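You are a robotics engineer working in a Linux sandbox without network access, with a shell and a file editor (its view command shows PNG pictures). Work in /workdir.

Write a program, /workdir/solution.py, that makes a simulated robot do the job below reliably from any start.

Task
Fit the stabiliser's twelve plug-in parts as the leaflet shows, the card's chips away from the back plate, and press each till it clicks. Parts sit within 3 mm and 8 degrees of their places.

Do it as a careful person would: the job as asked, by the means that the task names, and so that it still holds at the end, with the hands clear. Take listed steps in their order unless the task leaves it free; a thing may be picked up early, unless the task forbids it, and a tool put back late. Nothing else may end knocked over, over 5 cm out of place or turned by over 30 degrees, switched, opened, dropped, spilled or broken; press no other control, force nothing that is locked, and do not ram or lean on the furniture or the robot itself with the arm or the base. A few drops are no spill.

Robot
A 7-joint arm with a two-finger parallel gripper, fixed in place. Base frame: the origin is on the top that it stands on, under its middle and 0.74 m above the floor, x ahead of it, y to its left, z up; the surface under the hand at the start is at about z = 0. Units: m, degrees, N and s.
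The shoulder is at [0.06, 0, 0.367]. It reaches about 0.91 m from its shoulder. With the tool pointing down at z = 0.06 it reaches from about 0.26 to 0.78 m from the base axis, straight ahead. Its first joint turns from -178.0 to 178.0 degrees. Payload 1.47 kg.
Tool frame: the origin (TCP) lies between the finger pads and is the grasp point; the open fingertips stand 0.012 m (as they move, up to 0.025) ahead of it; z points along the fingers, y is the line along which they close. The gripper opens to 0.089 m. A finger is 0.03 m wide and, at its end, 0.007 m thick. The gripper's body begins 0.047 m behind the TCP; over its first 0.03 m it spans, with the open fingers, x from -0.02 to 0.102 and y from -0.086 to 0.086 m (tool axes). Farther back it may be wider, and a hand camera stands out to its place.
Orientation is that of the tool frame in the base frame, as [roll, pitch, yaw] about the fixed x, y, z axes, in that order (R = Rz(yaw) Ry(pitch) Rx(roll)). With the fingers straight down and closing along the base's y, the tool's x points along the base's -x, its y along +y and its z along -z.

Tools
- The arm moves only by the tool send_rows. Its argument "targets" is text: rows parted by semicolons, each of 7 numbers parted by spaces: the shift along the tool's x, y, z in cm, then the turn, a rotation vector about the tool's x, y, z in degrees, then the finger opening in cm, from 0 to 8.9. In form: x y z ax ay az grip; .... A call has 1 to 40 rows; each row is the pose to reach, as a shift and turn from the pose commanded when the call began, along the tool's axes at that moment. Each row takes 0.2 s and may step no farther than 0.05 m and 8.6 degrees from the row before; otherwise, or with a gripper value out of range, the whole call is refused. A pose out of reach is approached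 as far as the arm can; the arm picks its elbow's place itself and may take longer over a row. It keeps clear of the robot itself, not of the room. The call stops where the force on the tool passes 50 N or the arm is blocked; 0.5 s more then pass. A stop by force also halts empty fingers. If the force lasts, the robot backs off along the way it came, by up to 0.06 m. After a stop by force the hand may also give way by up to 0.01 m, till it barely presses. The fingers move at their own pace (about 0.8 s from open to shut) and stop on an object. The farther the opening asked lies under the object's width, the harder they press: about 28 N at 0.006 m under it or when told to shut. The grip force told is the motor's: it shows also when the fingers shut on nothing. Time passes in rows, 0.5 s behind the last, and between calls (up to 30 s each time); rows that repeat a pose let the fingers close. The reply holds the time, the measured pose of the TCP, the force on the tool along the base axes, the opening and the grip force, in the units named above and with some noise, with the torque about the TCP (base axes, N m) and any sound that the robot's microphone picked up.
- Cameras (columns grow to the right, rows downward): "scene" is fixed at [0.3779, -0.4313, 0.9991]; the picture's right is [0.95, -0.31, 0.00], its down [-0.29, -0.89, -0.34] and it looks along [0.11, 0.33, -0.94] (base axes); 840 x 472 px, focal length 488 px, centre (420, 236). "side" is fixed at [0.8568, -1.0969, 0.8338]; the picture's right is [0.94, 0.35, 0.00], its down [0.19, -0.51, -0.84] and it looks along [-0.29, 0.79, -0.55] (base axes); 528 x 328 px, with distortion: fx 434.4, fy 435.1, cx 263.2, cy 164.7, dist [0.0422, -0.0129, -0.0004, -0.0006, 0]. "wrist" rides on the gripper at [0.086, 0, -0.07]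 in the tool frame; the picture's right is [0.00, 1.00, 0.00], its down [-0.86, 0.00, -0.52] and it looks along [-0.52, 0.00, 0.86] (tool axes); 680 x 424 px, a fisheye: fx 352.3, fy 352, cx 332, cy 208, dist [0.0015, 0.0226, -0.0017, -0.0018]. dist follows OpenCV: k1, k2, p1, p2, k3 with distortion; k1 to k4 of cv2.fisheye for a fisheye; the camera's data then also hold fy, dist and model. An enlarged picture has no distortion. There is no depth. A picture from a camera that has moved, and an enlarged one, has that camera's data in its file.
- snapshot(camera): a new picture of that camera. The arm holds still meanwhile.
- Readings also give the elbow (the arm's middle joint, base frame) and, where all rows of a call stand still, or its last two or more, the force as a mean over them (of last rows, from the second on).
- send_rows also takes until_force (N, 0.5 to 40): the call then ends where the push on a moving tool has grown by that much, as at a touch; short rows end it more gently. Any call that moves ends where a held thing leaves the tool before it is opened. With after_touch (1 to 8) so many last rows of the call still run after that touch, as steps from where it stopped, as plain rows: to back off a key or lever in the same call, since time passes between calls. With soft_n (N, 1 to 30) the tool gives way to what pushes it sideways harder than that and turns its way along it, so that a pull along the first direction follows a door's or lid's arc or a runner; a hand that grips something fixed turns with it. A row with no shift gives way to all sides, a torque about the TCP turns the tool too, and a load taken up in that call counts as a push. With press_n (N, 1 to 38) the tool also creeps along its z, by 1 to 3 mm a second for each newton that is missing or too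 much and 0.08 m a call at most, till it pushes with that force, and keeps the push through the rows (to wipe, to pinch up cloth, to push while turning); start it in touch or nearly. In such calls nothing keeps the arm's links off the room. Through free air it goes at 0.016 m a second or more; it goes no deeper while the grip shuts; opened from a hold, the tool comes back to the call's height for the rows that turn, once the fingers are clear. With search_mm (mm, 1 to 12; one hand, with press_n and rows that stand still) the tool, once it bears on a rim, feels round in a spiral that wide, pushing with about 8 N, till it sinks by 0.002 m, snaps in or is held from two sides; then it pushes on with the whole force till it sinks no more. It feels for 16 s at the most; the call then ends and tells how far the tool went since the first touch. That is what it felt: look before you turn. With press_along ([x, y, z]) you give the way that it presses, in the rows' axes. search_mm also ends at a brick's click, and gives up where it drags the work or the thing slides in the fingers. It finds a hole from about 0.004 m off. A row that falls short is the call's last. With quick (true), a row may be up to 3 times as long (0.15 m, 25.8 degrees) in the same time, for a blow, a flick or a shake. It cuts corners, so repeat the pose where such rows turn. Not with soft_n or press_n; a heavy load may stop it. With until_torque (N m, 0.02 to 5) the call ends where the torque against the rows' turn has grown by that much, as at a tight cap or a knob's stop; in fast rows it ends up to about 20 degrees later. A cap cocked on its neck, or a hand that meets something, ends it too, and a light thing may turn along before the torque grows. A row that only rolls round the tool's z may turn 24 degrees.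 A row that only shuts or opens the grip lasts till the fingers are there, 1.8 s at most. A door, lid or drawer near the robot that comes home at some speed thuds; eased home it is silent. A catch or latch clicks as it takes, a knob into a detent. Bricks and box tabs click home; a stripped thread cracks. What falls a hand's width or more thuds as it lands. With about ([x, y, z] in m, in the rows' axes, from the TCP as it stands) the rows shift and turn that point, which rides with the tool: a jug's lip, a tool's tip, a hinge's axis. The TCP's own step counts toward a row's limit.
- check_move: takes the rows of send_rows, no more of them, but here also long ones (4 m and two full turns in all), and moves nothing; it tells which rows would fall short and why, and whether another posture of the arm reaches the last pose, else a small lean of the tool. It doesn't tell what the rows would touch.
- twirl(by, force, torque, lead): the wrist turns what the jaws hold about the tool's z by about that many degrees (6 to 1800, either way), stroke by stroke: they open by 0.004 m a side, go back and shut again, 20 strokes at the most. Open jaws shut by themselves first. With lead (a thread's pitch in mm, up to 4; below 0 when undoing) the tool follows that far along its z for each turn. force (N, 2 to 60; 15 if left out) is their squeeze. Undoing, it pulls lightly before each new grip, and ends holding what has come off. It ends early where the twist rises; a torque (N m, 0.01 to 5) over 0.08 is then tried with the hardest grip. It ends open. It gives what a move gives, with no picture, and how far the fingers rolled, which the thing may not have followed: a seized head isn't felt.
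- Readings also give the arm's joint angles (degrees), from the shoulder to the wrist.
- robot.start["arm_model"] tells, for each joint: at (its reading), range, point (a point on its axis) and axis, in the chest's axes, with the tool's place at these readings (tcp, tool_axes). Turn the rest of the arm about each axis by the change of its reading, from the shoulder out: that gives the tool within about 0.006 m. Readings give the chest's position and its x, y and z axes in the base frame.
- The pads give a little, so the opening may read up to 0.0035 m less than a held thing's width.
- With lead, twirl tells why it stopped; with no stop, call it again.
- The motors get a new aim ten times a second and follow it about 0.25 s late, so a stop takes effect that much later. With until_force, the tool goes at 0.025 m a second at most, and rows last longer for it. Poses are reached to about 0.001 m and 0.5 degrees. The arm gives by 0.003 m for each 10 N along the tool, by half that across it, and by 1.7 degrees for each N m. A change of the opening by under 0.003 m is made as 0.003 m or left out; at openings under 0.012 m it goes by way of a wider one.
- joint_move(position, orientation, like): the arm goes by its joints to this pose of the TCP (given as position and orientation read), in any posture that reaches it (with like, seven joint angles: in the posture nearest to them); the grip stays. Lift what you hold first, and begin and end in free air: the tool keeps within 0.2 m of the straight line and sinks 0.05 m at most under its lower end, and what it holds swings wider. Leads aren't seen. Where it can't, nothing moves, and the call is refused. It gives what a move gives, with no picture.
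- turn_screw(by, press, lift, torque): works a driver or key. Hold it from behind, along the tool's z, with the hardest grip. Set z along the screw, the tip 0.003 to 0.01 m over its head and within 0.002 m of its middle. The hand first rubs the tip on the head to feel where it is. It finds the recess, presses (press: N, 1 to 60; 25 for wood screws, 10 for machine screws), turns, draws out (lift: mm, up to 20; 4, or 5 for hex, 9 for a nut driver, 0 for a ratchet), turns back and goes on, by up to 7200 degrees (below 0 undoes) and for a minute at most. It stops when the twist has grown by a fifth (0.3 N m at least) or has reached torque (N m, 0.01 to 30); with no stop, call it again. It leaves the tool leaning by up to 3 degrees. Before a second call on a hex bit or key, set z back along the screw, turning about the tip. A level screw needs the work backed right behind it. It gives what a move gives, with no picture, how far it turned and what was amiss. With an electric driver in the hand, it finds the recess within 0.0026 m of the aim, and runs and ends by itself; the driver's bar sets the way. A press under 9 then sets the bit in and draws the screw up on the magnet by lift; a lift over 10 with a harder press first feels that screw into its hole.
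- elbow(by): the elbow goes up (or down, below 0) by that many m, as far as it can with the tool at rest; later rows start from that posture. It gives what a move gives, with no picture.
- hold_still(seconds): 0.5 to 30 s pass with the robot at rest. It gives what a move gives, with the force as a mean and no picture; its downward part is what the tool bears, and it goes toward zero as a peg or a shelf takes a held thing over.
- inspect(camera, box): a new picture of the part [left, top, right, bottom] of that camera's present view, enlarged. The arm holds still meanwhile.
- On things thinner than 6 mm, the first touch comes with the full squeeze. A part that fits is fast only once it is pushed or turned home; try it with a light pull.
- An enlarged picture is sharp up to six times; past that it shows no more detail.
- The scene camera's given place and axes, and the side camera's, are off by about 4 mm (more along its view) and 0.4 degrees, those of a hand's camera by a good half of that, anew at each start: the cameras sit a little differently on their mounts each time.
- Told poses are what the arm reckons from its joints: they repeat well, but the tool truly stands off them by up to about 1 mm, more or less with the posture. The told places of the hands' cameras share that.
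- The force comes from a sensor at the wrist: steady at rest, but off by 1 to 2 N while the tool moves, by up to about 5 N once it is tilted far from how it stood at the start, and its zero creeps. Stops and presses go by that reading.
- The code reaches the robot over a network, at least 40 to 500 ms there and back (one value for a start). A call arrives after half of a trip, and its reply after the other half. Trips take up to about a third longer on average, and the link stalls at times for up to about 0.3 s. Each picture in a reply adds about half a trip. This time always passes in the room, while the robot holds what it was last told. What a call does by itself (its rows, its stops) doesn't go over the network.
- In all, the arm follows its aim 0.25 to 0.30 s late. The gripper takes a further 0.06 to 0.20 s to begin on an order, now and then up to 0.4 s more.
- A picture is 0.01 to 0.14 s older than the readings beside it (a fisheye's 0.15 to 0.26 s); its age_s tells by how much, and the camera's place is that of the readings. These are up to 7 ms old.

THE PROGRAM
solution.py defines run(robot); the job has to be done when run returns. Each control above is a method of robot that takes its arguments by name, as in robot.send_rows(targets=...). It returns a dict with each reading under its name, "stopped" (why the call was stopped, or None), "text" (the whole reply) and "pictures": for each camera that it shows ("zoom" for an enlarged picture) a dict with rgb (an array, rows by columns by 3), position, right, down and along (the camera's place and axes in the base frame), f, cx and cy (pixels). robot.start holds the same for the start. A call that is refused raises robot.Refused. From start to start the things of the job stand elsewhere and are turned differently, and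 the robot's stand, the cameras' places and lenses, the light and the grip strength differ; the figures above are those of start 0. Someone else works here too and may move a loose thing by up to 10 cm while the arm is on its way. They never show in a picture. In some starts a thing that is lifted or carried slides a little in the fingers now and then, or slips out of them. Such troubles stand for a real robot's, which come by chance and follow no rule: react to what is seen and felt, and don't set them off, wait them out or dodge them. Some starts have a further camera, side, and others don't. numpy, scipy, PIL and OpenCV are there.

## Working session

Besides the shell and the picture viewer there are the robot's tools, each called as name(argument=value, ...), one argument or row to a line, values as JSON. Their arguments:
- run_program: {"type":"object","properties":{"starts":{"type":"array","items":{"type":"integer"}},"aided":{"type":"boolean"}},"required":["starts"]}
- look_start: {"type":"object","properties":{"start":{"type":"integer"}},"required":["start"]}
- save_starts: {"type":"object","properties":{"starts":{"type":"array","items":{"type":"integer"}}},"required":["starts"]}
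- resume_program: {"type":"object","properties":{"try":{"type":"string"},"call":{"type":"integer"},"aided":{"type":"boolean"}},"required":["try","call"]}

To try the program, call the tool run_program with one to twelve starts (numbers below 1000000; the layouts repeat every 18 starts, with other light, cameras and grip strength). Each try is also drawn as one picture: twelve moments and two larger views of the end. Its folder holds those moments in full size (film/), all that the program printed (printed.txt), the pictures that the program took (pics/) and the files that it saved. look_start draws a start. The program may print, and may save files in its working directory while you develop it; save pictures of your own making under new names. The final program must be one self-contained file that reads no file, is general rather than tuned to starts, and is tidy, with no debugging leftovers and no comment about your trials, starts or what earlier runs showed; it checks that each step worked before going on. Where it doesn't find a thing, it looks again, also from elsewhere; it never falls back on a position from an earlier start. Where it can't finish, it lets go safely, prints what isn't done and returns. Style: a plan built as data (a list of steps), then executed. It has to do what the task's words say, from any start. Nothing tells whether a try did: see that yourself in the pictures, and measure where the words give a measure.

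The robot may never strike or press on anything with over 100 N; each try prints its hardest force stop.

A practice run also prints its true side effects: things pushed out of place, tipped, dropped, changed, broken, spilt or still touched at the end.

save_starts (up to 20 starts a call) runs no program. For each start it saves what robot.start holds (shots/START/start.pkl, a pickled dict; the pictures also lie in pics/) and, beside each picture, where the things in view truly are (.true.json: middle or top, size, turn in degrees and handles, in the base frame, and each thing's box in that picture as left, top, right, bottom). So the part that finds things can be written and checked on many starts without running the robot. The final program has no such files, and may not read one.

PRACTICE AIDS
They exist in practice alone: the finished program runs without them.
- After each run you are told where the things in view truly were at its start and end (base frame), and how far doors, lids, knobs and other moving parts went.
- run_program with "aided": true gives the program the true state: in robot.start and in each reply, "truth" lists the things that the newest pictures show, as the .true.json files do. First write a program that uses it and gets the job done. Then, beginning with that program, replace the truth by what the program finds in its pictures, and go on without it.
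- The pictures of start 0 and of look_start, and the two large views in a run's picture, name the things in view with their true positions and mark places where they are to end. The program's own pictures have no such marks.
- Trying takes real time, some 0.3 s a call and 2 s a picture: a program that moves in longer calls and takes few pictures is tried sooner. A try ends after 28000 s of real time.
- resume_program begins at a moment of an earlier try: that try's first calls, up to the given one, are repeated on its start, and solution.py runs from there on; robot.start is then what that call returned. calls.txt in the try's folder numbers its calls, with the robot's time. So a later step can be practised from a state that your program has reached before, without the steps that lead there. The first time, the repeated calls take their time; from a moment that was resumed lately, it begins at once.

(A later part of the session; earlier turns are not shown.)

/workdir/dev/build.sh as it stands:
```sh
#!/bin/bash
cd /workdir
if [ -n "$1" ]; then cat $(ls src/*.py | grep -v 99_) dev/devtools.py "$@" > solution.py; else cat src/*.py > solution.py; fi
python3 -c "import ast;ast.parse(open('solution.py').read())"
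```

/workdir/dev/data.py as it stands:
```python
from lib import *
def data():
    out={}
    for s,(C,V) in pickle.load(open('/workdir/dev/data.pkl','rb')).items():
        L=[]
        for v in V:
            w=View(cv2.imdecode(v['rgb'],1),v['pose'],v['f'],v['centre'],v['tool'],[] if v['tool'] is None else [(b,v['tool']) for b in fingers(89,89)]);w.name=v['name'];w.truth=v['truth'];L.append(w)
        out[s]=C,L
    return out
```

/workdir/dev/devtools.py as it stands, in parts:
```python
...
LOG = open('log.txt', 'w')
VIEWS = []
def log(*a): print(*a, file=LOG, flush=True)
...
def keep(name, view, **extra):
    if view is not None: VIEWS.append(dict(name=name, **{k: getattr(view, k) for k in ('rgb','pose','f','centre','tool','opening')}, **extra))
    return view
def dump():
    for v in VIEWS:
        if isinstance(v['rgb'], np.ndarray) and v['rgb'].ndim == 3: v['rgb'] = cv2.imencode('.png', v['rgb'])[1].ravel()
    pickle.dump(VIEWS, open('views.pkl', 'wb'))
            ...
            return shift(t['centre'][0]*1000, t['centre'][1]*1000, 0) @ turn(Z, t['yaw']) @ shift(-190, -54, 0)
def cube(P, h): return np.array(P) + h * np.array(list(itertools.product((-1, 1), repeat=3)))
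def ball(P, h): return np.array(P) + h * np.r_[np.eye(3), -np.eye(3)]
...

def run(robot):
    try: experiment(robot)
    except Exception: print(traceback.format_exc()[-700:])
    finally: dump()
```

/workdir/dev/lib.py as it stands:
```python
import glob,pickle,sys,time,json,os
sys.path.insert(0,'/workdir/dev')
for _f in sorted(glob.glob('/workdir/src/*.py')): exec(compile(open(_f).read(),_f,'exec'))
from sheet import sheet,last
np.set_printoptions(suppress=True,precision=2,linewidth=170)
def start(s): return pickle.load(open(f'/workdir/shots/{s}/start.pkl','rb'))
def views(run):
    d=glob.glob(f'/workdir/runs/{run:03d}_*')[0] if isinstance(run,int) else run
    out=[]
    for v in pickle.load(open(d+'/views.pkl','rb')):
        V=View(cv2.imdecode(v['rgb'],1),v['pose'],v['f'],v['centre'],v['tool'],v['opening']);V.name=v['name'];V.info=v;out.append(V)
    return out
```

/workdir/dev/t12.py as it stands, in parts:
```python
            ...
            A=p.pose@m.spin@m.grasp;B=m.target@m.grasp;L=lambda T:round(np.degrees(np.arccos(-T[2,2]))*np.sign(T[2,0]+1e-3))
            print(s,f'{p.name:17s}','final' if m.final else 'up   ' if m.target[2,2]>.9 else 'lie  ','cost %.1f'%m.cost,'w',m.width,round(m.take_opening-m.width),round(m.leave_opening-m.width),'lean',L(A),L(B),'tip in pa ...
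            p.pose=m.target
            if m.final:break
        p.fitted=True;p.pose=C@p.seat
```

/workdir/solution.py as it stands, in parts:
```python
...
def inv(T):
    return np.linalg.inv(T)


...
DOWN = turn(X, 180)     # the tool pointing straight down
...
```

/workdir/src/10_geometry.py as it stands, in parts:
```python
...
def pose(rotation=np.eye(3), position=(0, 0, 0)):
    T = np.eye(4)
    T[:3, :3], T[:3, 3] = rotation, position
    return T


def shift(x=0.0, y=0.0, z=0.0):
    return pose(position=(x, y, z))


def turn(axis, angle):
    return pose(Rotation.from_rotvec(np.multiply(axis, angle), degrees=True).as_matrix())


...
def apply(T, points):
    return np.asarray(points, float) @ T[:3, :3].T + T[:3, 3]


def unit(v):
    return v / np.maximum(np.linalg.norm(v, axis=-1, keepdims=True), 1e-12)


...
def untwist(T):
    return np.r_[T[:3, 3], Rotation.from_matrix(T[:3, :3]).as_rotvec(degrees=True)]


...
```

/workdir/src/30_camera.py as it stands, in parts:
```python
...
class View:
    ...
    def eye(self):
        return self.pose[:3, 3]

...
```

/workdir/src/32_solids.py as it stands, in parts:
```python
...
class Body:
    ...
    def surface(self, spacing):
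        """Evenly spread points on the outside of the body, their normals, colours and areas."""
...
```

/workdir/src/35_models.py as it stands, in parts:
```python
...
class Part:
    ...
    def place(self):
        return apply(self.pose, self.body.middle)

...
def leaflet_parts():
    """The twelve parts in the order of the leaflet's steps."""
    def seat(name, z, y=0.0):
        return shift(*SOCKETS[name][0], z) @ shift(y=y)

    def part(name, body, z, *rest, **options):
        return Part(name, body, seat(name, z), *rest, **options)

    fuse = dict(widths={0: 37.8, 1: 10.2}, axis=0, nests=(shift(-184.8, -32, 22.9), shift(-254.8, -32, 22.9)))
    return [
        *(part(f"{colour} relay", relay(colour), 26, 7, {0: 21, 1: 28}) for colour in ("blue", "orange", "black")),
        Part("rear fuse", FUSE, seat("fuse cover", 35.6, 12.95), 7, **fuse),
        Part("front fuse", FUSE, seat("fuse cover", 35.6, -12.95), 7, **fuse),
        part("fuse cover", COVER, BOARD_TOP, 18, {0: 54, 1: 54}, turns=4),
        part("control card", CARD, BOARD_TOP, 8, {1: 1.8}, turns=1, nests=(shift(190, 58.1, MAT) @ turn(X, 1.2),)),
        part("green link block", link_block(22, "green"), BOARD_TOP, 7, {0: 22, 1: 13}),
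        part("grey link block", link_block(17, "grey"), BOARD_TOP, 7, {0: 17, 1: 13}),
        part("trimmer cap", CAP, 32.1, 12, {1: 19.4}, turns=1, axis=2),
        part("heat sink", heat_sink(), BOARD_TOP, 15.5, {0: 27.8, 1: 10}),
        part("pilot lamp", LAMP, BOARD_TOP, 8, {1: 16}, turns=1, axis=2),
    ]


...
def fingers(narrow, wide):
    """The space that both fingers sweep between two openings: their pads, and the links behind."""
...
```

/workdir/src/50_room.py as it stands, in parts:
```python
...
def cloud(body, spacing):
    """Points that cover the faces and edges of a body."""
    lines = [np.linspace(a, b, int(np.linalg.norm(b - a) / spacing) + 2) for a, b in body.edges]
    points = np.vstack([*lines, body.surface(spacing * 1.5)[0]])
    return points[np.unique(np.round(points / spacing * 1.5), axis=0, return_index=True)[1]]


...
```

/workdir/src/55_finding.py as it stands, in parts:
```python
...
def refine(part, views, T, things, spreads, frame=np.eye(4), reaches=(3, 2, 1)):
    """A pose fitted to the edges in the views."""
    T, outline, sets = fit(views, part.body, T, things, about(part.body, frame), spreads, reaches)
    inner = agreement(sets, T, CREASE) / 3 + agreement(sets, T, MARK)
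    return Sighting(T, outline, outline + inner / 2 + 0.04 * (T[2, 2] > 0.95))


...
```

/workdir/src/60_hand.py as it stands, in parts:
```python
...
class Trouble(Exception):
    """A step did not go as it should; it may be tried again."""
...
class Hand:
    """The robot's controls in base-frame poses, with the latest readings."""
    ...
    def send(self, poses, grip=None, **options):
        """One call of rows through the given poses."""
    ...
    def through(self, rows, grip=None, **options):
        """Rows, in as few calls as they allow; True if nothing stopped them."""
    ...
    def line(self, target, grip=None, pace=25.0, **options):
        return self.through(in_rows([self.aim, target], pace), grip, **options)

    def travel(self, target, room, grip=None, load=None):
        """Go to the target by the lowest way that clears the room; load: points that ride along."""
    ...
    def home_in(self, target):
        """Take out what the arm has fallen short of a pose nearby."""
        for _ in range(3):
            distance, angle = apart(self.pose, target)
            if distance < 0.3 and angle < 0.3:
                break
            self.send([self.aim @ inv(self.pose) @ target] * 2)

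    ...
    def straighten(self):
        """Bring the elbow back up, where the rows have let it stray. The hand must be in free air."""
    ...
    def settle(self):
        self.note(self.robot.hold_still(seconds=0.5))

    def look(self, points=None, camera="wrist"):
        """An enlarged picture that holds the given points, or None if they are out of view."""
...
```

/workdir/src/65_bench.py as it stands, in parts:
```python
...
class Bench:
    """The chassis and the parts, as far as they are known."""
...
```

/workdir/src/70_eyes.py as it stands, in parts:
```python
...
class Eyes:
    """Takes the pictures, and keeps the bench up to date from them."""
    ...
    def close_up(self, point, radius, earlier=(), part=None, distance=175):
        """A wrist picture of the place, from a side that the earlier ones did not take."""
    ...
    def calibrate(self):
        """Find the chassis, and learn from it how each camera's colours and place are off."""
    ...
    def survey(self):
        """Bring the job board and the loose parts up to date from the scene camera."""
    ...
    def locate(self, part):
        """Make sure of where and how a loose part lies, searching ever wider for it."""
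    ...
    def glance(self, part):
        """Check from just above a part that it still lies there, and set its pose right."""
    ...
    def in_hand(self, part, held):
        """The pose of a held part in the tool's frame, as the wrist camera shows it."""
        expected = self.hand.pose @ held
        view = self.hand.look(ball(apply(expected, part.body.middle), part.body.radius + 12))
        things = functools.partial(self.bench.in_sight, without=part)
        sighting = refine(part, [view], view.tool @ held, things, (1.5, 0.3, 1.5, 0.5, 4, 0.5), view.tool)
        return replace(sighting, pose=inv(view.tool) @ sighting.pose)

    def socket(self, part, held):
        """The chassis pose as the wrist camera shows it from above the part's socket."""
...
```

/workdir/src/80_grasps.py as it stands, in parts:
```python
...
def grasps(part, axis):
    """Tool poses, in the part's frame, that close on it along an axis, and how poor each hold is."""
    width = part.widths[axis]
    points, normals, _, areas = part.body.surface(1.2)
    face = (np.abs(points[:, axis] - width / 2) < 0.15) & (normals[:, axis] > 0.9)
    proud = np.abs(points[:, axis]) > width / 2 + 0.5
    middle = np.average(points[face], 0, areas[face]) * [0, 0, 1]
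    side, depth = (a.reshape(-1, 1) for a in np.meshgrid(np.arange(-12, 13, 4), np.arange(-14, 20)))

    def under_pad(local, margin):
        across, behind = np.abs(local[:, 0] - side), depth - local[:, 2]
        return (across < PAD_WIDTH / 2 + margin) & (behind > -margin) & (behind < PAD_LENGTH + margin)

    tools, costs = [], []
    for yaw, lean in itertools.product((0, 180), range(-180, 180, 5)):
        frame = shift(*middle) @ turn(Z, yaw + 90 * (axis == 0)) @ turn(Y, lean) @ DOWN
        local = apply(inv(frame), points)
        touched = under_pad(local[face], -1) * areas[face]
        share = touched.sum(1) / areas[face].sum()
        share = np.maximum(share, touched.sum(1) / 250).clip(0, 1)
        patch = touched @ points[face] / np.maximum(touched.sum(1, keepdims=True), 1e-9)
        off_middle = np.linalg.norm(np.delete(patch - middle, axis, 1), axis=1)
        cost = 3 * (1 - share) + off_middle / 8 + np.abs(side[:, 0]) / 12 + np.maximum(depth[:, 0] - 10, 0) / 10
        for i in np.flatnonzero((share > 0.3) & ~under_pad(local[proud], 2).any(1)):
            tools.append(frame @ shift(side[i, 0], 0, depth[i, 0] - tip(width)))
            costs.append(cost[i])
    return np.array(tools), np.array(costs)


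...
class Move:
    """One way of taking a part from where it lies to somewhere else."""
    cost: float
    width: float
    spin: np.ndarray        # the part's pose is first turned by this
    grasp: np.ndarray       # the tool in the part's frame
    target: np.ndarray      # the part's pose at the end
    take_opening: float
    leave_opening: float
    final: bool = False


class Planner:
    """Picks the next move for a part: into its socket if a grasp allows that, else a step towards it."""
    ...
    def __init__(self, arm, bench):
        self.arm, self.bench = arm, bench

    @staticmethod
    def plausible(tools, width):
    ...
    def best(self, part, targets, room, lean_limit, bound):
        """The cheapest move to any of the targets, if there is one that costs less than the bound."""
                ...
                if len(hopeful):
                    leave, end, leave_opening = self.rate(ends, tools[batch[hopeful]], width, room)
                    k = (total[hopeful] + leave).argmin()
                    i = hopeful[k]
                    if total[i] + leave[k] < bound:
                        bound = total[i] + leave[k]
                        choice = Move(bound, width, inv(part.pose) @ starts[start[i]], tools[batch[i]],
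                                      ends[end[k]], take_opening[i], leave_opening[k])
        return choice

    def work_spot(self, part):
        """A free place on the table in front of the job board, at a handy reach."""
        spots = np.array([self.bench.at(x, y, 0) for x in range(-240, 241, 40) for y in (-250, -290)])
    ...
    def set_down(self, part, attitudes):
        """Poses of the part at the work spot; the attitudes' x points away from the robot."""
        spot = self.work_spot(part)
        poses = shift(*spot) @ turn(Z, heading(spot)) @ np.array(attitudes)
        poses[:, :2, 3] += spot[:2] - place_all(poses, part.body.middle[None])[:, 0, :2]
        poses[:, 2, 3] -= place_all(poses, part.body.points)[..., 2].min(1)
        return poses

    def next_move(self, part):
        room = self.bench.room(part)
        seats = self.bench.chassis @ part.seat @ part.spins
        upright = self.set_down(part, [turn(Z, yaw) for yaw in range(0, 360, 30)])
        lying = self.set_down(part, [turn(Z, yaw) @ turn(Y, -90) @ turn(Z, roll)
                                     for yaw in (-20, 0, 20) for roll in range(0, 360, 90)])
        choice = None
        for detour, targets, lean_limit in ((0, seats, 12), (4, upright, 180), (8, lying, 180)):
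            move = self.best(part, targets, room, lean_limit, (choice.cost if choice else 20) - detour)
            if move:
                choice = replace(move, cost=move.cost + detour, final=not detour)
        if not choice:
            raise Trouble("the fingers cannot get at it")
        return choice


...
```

```bash
cd /workdir && python3 - <<'E'
s=open('src/80_grasps.py').read()
s=s.replace('''    width = part.widths[axis]
    points, normals, _, areas = part.body.surface(1.2)
    face = (np.abs(points[:, axis] - width / 2) < 0.15) & (normals[:, axis] > 0.9)
    proud = np.abs(points[:, axis]) > width / 2 + 0.5
    middle = np.average(points[face], 0, areas[face]) * [0, 0, 1]
''','''    width = part.widths[axis]
    points, normals, _, areas = part.body.surface(1.2)
    along = points[:, axis] - (width / 2 if axis == 2 else 0)
    face = (np.abs(along + width / 2) < 0.15) & (normals[:, axis] < -0.9)
    proud = np.abs(along) > width / 2 + 0.5
    middle = np.array([0, 0, width / 2 if axis == 2 else np.average(points[face, 2], weights=areas[face])])
    closing = (turn(Z, 90), np.eye(4), turn(X, 90))[axis]
''')
s=s.replace("frame = shift(*middle) @ turn(Z, yaw + 90 * (axis == 0)) @ turn(Y, lean) @ DOWN","frame = shift(*middle) @ closing @ turn(Z, yaw) @ turn(Y, lean) @ DOWN")
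s=s.replace('''        share = touched.sum(1) / areas[face].sum()
        share = np.maximum(share, touched.sum(1) / 250).clip(0, 1)
''','''        share = np.minimum(touched.sum(1) / min(areas[face].sum(), 160), 1)
''')
s=s.replace("cost = 3 * (1 - share) + off_middle / 8 + np.abs(side[:, 0]) / 12 +","cost = 2.5 * (1 - share) + off_middle / 12 + np.abs(side[:, 0]) / 16 +").replace("(share > 0.3)","(share > 0.25)")
a=s.index('    def next_move');b=s.index('        if not choice:\n            raise')
s=s[:a]+'''    def next_move(self, part):
        room = self.bench.room(part)
        seats = self.bench.chassis @ part.seat @ part.spins
        upright = self.set_down(part, [turn(Z, yaw) for yaw in range(0, 360, 30)])
        lying = self.set_down(part, [turn(Z, yaw) @ turn(Y, -90) @ turn(Z, roll)
                                     for yaw in (-20, 0, 20) for roll in range(0, 360, 90)])
        choice = None
        for kind, targets, detour in (("seat", seats, 0), ("seat", shift(z=2.5) @ seats, 1.5),
                                      ("upright", upright, 5), ("lying", lying, 9)):
            detour += 6 * (kind != "seat" and self.last_move in ((part, kind), (part, "upright")))
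            move = self.best(part, targets, room, 12 if kind == "seat" else 180, (choice.cost if choice else 30) - detour)
            if move:
                choice = replace(move, cost=move.cost + detour, kind=kind)
'''+s[b:]
s=s.replace('''        return choice


def levelled''','''        self.last_move = part, choice.kind
        return choice


def levelled''').replace("    final: bool = False",'    kind: str = ""').replace('''        self.arm, self.bench = arm, bench
''','''        self.arm, self.bench = arm, bench
        self.last_move = None
''')
open('src/80_grasps.py','w').write(s)
s=open('src/35_models.py').read()
s=s.replace('{0: 22, 1: 13}','{0: 22, 1: 13, 2: 23}').replace('{0: 17, 1: 13}','{0: 17, 1: 13, 2: 23}').replace('{0: 27.8, 1: 10}','{0: 27.8, 1: 10, 2: 26}').replace('{0: 21, 1: 28}','{0: 21, 1: 28, 2: 38}').replace('{1: 16}','{1: 16, 2: 25}')
open('src/35_models.py','w').write(s)
s=open('dev/t12.py').read()
s=s.replace("'final' if m.final else 'up   ' if m.target[2,2]>.9 else 'lie  '","m.kind").replace('if m.final:','if m.kind=="seat":')
open('dev/t12.py','w').write(s)
s=open('dev/devtools.py').read()
s=s.replace("'tool','opening')}","'tool')}, opening=HAND_[0].opening if HAND_ else 89").replace("VIEWS = []","VIEWS = []; HAND_ = []")
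s=s.replace("cv2.imencode('.png', v['rgb'])","cv2.imencode('.png', np.clip(v['rgb'],0,255).astype('u1'))")
s=s[:s.index("def cube(P")]+s[s.index("\ndef run(robot)"):]
open('dev/devtools.py','w').write(s)
s=open('dev/lib.py').read()
s=s.replace("v['tool'],v['opening']);","v['tool'],[] if v['tool'] is None else [(b,v['tool']) for b in fingers(*[round(v['opening'])]*2)]);")
open('dev/lib.py','w').write(s)
E
timeout 280 python3 -u dev/t12.py 1 9 | grep -v "relay  *seat"
cat > src/90_job.py <<'E'

# --------------------------------------------------------------------------- handling the parts


def way_out(tool):
    """The nearest direction to upward along which the fingers slide off what is between them."""
    closing = tool[:3, 1]
    return unit(Z - closing[2] * closing)


class Fitter:
    def __init__(self, robot, parts):
        self.hand = Hand(robot)
        self.bench = Bench(parts)
        self.eyes = Eyes(self.hand, self.bench)
        self.planner = Planner(self.hand.arm, self.bench)
        self.held = None    # the pose, in the tool's frame, of the part between the fingers

    def over(self, tool, height):
        return shift(*height * way_out(tool)) @ tool

    def pick(self, part, move):
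        hand = self.hand
        hand.travel(self.over(part.pose @ move.spin @ move.grasp, 45), self.bench.room(), move.take_opening)
        hand.straighten()
        hand.settle()
        self.eyes.glance(part)
        tool = part.pose @ move.spin @ move.grasp
        hand.line(self.over(tool, 30), pace=10)
        if not hand.line(self.over(tool, 2), pace=4, until_force=5):
            raise Trouble("the fingers met something on their way down")
        hand.home_in(self.over(tool, 2))
        hand.through([self.aim_for(self.over(tool, h)) for h in (1.3, 0.6, 0, 0)], until_force=3)
        off = inv(hand.pose) @ tool
        hand.fingers(max(move.width - 6.5, 0))
        if not -3.8 < hand.opening - move.width < 1.5:
            raise Trouble("the fingers did not close on it")
        pitch = untwist(off)[4]
        self.held = shift(off[0, 3], 0, off[2, 3]) @ turn(Y, pitch) @ inv(move.grasp)
        part.pose = None
        hand.line(self.over(hand.aim, 25), pace=6)

    def aim_for(self, tool):
        """The aim that brings the tool there, given how it now stands off its aim."""
        return self.hand.aim @ inv(self.hand.pose) @ tool

    def carry(self, part, target, height):
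        load = apply(self.held, cloud(part.body, 4))
        self.hand.travel(shift(z=height) @ target @ inv(self.held), self.bench.room(), load=load)
        self.hand.settle()

    def put_down(self, part, move):
        hand = self.hand
        self.carry(part, move.target, 20)
        seen = self.eyes.in_hand(part, self.held)
        log('  in hand', round(seen.outline, 2), untwist(seen.pose @ shift(*part.body.middle) @ inv(self.held @ shift(*part.body.middle)))[3:],
            apply(seen.pose, part.body.middle) - apply(self.held, part.body.middle))
        tool = move.target @ inv(self.held)
        hand.line(shift(z=3) @ tool, pace=4, until_force=4)
        hand.through([shift(z=z) @ tool for z in np.arange(2.5, -3, -0.4)], until_force=2)
        log('  touch', hand.stopped, (hand.pose @ self.held)[2, 3] - move.target[2, 3], hand.force)
        part.pose = hand.pose @ self.held
        hand.fingers(move.leave_opening)
        self.held = None
        hand.line(self.over(hand.aim, 45), pace=10)
E
cat > dev/e4.py <<'E'
def experiment(robot):
    f=Fitter(robot,leaflet_parts());h,b,e=f.hand,f.bench,f.eyes;HAND_.append(h)
    t=time.time();e.calibrate();log('calibrated',time.time()-t);e.survey()
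    log([(p.name,None if p.pose is None else p.place.round()) for p in b.parts])
    for p in b.parts:
      try:
        for k in range(4):
            e.locate(p);m=f.planner.next_move(p)
            log(p.name,'at',p.place,'up',p.pose[2,:3],m.kind,round(m.cost,1),m.width)
            f.pick(p,m);log('  picked',h.opening,h.squeeze)
            if m.kind=='seat':break
            f.put_down(p,m)
        f.carry(p,m.target,p.travel+12)
        s=e.in_hand(p,f.held);log('  in hand',round(s.outline,2),untwist(s.pose@inv(f.held))[3:],apply(s.pose,p.body.middle)-apply(f.held,p.body.middle))
        Cl=e.socket(p,f.held);log('  chassis',untwist(inv(b.chassis)@Cl))
        spin=pose((inv(b.chassis@p.seat)@m.target)[:3,:3])
        seat=Cl@p.seat@spin;tool=seat@inv(f.held)
        h.line(shift(z=p.travel+4)@tool,pace=5);h.home_in(shift(z=p.travel+4)@tool)
        log('  landed',untwist(inv(tool)@h.pose));h.settle();f0=h.force
        keep(p.name,h.look(ball(seat[:3,3]+[0,0,15],35)))
        A=h.aim;rec=[]
        for d in np.arange(1,p.travel+16,1.):
            h.send([shift(z=-d)@A]*3);F=h.force-f0;z=(h.pose@f.held)[2,3]-seat[2,3]
            snd=[l for l in h.text.split('\n') if 'sound' in l or 'click' in l]
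            rec.append('%.1f:%.0f/%.0f'%(z,F[2],np.hypot(*F[:2]))+(str(snd) if snd else ''))
            if F[2]>26 or h.stopped: break
        log('  ',' '.join(rec));log('  ',h.text[-200:].replace('\n','|') if p is b.parts[0] else '')
        keep(p.name,h.look(ball(seat[:3,3]+[0,0,15],35)))
        h.send([shift(z=max(F[2]-2,0)*.3)@h.aim]*2)
        h.fingers(m.leave_opening);f.held=None;h.line(shift(z=45)@h.aim,pace=10)
        p.fitted=True;p.pose=b.chassis@p.seat
        v=[];
        for k in range(2): v.append(keep(p.name,e.close_up(p.place,p.body.radius+14,v,p)))
        r=refine(p,v,seat,functools.partial(b.in_sight,without=p),(2,2,3,3,3,3));log('  seen',round(r.outline,2),untwist(inv(b.chassis@p.seat@spin)@r.pose))
      except Trouble as x:
        log('TROUBLE',p.name,x);print('TROUBLE',p.name,x);return
E
dev/build.sh dev/e4.py
```

```text
1 blue relay        upright cost 7.2 w 28 16 16 lean -30 60 tip in part [ 0.   0.  22.5] t1.7
1 orange relay      upright cost 7.4 w 28 16 16 lean -30 60 tip in part [-0.9  0.  23. ] t1.6
1 black relay       lying cost 10.9 w 28 16 16 lean 5 5 tip in part [-1.6  0.  18.3] t2.0
1 black relay       upright cost 6.9 w 28 16 16 lean -25 65 tip in part [ 0.   0.  22.5] t0.5
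1 rear fuse         upright cost 9.8 w 37.8 16 16 lean -10 -10 tip in part [ 0.  11.8  2.1] t1.3
1 rear fuse         upright cost 12.7 w 10.2 16 16 lean 0 0 tip in part [ 0.  0. -1.] t1.3
1 rear fuse         upright cost 12.7 w 37.8 16 16 lean 0 0 tip in part [ 0. -0. -1.] t1.2
1 rear fuse         upright cost 12.6 w 37.8 16 16 lean 0 0 tip in part [ 0. -0. -1.] t1.2
1 front fuse        upright cost 8.1 w 10.2 16 16 lean 0 0 tip in part [ 0.  0. -1.] t1.7
1 front fuse        seat cost 7.6 w 37.8 16 6 lean -10 -10 tip in part [ 0.  11.8  2.1] t0.9
1 fuse cover        seat cost 2.5 w 54 16 16 lean 10 10 tip in part [-0.  -0.3  9.5] t2.8
1 control card      seat cost 1.0 w 1.8 16 16 lean -1 0 tip in part [ 0.   0.  26.5] t0.5
1 green link block  lying cost 10.7 w 23 16 16 lean -10 -10 tip in part [-4.1 -0.3 11.5] t1.7
1 green link block  upright cost 10.6 w 22 16 16 lean 65 -25 tip in part [ 0.  10.9  9.9] t0.3
1 green link block  seat cost 0.4 w 13 16 16 lean 0 0 tip in part [ 0. -0. 11.] t0.5
1 grey link block   upright cost 8.9 w 17 16 16 lean 65 -25 tip in part [ 0.  10.9  9.9] t1.0
1 grey link block   seat cost 0.3 w 13 16 16 lean 0 0 tip in part [ 0. -0. 10.] t0.4
1 trimmer cap       seat cost 2.6 w 19.4 16 16 lean -10 -10 tip in part [-4.1 -0.   5.3] t2.3
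1 heat sink         lying cost 12.2 w 26 16 16 lean -20 -20 tip in part [-3.1  3.2 13. ] t2.4
1 heat sink         upright cost 11.4 w 27.8 16 16 lean 65 -25 tip in part [ 0.  11.3  8.8] t0.4
1 heat sink         seat cost 0.6 w 27.8 16 16 lean 0 0 tip in part [-0.  0.  9.] t0.5
1 pilot lamp        upright cost 8.9 w 16 16 16 lean 55 -35 tip in part [ 7.1  0.  11.5] t0.8
1 pilot lamp        seat cost 1.2 w 16 16 16 lean 0 0 tip in part [ 0.   0.  11.3] t1.4
9 blue relay        upright cost 6.6 w 28 16 16 lean -25 65 tip in part [ 0.   0.  22.5] t1.4
9 orange relay      lying cost 9.8 w 38 16 16 lean 1 0 tip in part [-7.  0. 19.] t1.6
9 orange relay      upright cost 6.9 w 28 16 16 lean -25 65 tip in part [ 0.9 -0.  22.1] t0.6
9 black relay       lying cost 9.8 w 28 16 16 lean 8 -20 tip in part [ 0.9  0.  22.8] t1.3
9 black relay       upright cost 6.9 w 28 16 16 lean 50 -40 tip in part [-4.3  0.  21.5] t0.7
9 rear fuse         upright cost 8.8 w 37.8 16 16 lean -20 -20 tip in part [ -0.  -11.3   4.1] t2.0
9 rear fuse         upright cost 12.7 w 37.8 16 16 lean -5 -5 tip in part [-0.  -4.1 -0.6] t1.5
9 rear fuse         upright cost 12.7 w 37.8 16 16 lean -5 -5 tip in part [-0.  -4.1 -0.6] t1.4
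9 rear fuse         upright cost 12.7 w 37.8 16 16 lean -5 -5 tip in part [-0.  -4.1 -0.6] t1.4
9 front fuse        upright cost 8.2 w 37.8 16 16 lean -5 -5 tip in part [0. 0. 0.] t2.0
9 front fuse        seat cost 7.6 w 37.8 16 6 lean -10 -10 tip in part [ -0.  -11.8   2.1] t1.1
9 fuse cover        seat cost 1.4 w 54 16 16 lean -6 -5 tip in part [-0.   0.2 13.5] t1.9
9 control card      seat cost 1.0 w 1.8 16 16 lean 1 0 tip in part [ 0.   0.  26.5] t0.6
9 green link block  lying cost 12.1 w 22 16 16 lean -5 -5 tip in part [ 0.   1.  14.9] t2.0
9 green link block  upright cost 9.9 w 22 16 16 lean 55 -35 tip in part [-0.  -7.1 11.2] t0.3
9 green link block  seat cost 0.4 w 13 16 16 lean 0 0 tip in part [ 0.  0. 11.] t0.3
9 grey link block   lying cost 11.1 w 23 16 16 lean 15 15 tip in part [-4.1  0.1 11.5] t1.4
9 grey link block   upright cost 9.9 w 17 16 16 lean -25 65 tip in part [-0.  -0.9 15.4] t0.3
9 grey link block   seat cost 0.4 w 13 16 16 lean 0 0 tip in part [ 0. -0. 10.] t0.3
9 trimmer cap       seat cost 2.3 w 19.4 16 16 lean 5 5 tip in part [0.  0.  5.6] t1.5
9 heat sink         lying cost 11.9 w 27.8 16 16 lean 15 15 tip in part [-0.  -2.1  5.3] t1.9
9 heat sink         upright cost 10.0 w 27.8 16 16 lean 55 -35 tip in part [ 0.   8.8 11.7] t0.3
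9 heat sink         seat cost 0.7 w 27.8 16 16 lean 0 0 tip in part [ 0. -0.  9.] t0.4
9 pilot lamp        upright cost 9.3 w 16 16 16 lean 54 -35 tip in part [ 7.7  0.  12.3] t0.6
9 pilot lamp        seat cost 1.3 w 16 16 16 lean 0 0 tip in part [ 0.   0.  11.3] t1.5
```

```bash
cd /workdir && sed -i 's/("seat", shift(z=2.5) @ seats, 1.5)/("seat", shift(z=4.5) @ seats, 1.5)/' src/80_grasps.py && timeout 280 python3 -u dev/t12.py 1 9 | grep "t fuse\|r fuse"; dev/build.sh dev/e4.py
```

```text
1 rear fuse         seat cost 7.8 w 37.8 16 16 lean -10 -10 tip in part [ 0.  11.8  2.1] t1.3
1 front fuse        seat cost 4.7 w 37.8 16 16 lean 0 0 tip in part [ 0.  0. -1.] t1.7
9 rear fuse         seat cost 7.8 w 37.8 16 16 lean -10 -10 tip in part [ 0.  11.8  2.1] t1.9
9 front fuse        seat cost 5.9 w 37.8 16 16 lean 0 0 tip in part [-0. -8.  0.] t1.6
```

run_program(
  starts=[1],
)

```text
start 1: the program ran to its end; ended at 338 s after 173 calls; force stops 0; side effects: none; picture: runs/010_start1/film.png
truly, at the start (base frame, m): blue relay middle [0.424, 0.12, 0.022], turned 22.0 degrees; orange relay middle [0.425, 0.046, 0.022], turned 20.0 degrees; black relay middle [0.65, -0.081, 0.022], turned 21.0 degrees; cartridge fuse middle [0.385, -0.046, 0.023], turned -45.0 degrees; cartridge fuse middle [0.336, 0.004, 0.023], turned -45.0 degrees; fuse cover middle [0.32, -0.066, 0.023], turned 33.0 degrees; control card middle [0.712, -0.25, 0.034], turned -45.0 degrees; green link block middle [0.75, -0.237, 0.018], turned -166.0 degrees; grey link block middle [0.488, -0.316, 0.018], turned -64.0 degrees; pilot lamp middle [0.675, -0.371, 0.019], turned -144.0 degrees; heat sink middle [0.778, -0.302, 0.016], turned -173.0 degrees; trimmer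 cap middle [0.725, -0.31, 0.019], turned 69.0 degrees; stabiliser chassis middle [0.539, -0.154, 0.036], turned -45.0 degrees; stabiliser job board middle [0.53, -0.163, 0.011], turned -45.0 degrees; stabiliser leaflet middle [0.721, 0.028, 0.133], turned -45.0 degrees
truly, at the end (base frame, m): blue relay middle [0.482, -0.091, 0.045], turned -45.0 degrees; orange relay middle [0.371, -0.367, 0.014], turned 18.0 degrees; black relay middle [0.65, -0.081, 0.022], turned 21.0 degrees; cartridge fuse middle [0.386, -0.046, 0.023], turned -45.0 degrees; cartridge fuse middle [0.336, 0.004, 0.023], turned -45.0 degrees; fuse cover middle [0.321, -0.066, 0.023], turned 33.0 degrees; control card middle [0.712, -0.25, 0.034], turned -45.0 degrees; green link block middle [0.75, -0.238, 0.018], turned -166.0 degrees; grey link block middle [0.488, -0.316, 0.018], turned -64.0 degrees; pilot lamp middle [0.672, -0.373, 0.019], turned -156.0 degrees; heat sink middle [0.778, -0.303, 0.016], turned -173.0 degrees; trimmer cap middle [0.725, -0.31, 0.019], turned 69.0 degrees; stabiliser job board middle [0.531, -0.163, 0.011], turned -45.0 degrees; stabiliser chassis middle [0.539, -0.154, 0.036], turned -45.0 degrees
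TROUBLE orange relay the arm was stopped on its way: stopped in row 1: the held thing left the tool; the commanded pose is now the measured one
```

```bash
cd /workdir && cat runs/010_start1/log.txt; ls runs/010_start1; tail -5 runs/010_start1/calls.txt | cut -c1-250
```

```text
calibrated 21.105819702148438
[('blue relay', array([425., 118.,  22.])), ('orange relay', array([425.,  44.,  22.])), ('black relay', array([650., -82.,  21.])), ('rear fuse', array([386., -47.,  23.])), ('front fuse', array([337.,   3.,  23.])), ('fuse cover', array([321., -67.,  23.])), ('control card', array([ 712., -250.,   34.])), ('green link block', array([ 750., -238.,   17.])), ('grey link block', array([ 488., -316.,   18.])), ('trimmer cap', array([ 725., -311.,   19.])), ('heat sink', array([ 778., -303.,   16.])), ('pilot lamp', array([ 675., -372.,   19.]))]
blue relay at [424.39 119.14  21.41] up [-1.  0. -0.] upright 7.2 28
  picked 28.1 20.8
  in hand 0.72 [-0.38  0.2  -0.17] [-0.99 -0.71 -0.63]
  touch stopped in row 10: the force on the tool changed by as much as was asked; the commanded pose now lies on the row's line, as far along as the tool got -0.7868317211652549 [ 0.5 -1.  -0.6]
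blue relay at [ 363.96 -331.36   18.83] up [-0.    0.02  1.  ] seat 0.3 21
  picked 20.7 20.9
  in hand 0.94 [-0.65 -2.54 -0.32] [-1.08 -0.94 -0.33]
  chassis [-0.44  0.24 -0.52 -0.03 -0.04 -0.06]
  landed [  0.41   0.34 -10.75   0.06   0.12   0.13]
   10.7:0/0 9.3:0/0 8.2:0/0 7.2:1/1 6.3:2/2 5.8:4/2 5.7:5/3 5.0:8/4 3.8:12/6 2.8:15/8 0.1:11/5 0.1:13/5 0.0:16/6 -0.1:23/10 -2.9:27/11
   [0.228, -0.0471, 0.6079]|joints allow a turn about the tool's z of: [100.0, -350.0]|chest position: [-0.0002, 0.0, 0.3671]|chest axes: [[1.0, 0.0, 0.0004], [0.0, 1.0, -0.0001], [-0.0004, 0.0001, 1.0]]
  seen 0.86 [ 0.13 -1.21  0.23 -0.39 -0.61 -0.07]
orange relay at [424.79  45.05  21.21] up [-1. -0.  0.] upright 7.4 28
  picked 28.1 21.8
  in hand 0.89 [ 0.01  3.62 -0.27] [ 1.01 -0.76  2.05]
  touch stopped in row 13: the force on the tool changed by as much as was asked; the commanded pose now lies on the row's line, as far along as the tool got -0.5573763782905257 [ 0.7 -0.8 -0.4]
orange relay at [ 360.02 -333.25   18.39] up [-0.    0.01  1.  ] seat 0.3 21
  picked 20.7 21.2
TROUBLE orange relay the arm was stopped on its way: stopped in row 1: the held thing left the tool; the commanded pose is now the measured one
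calls.txt
film
film.png
log.txt
pics
printed.txt
solution.py
views.pkl
169 330.5 s send_rows
170 332.2 s send_rows
171 333.9 s send_rows
172 335.9 s send_rows
173 337.4 s send_rows
```

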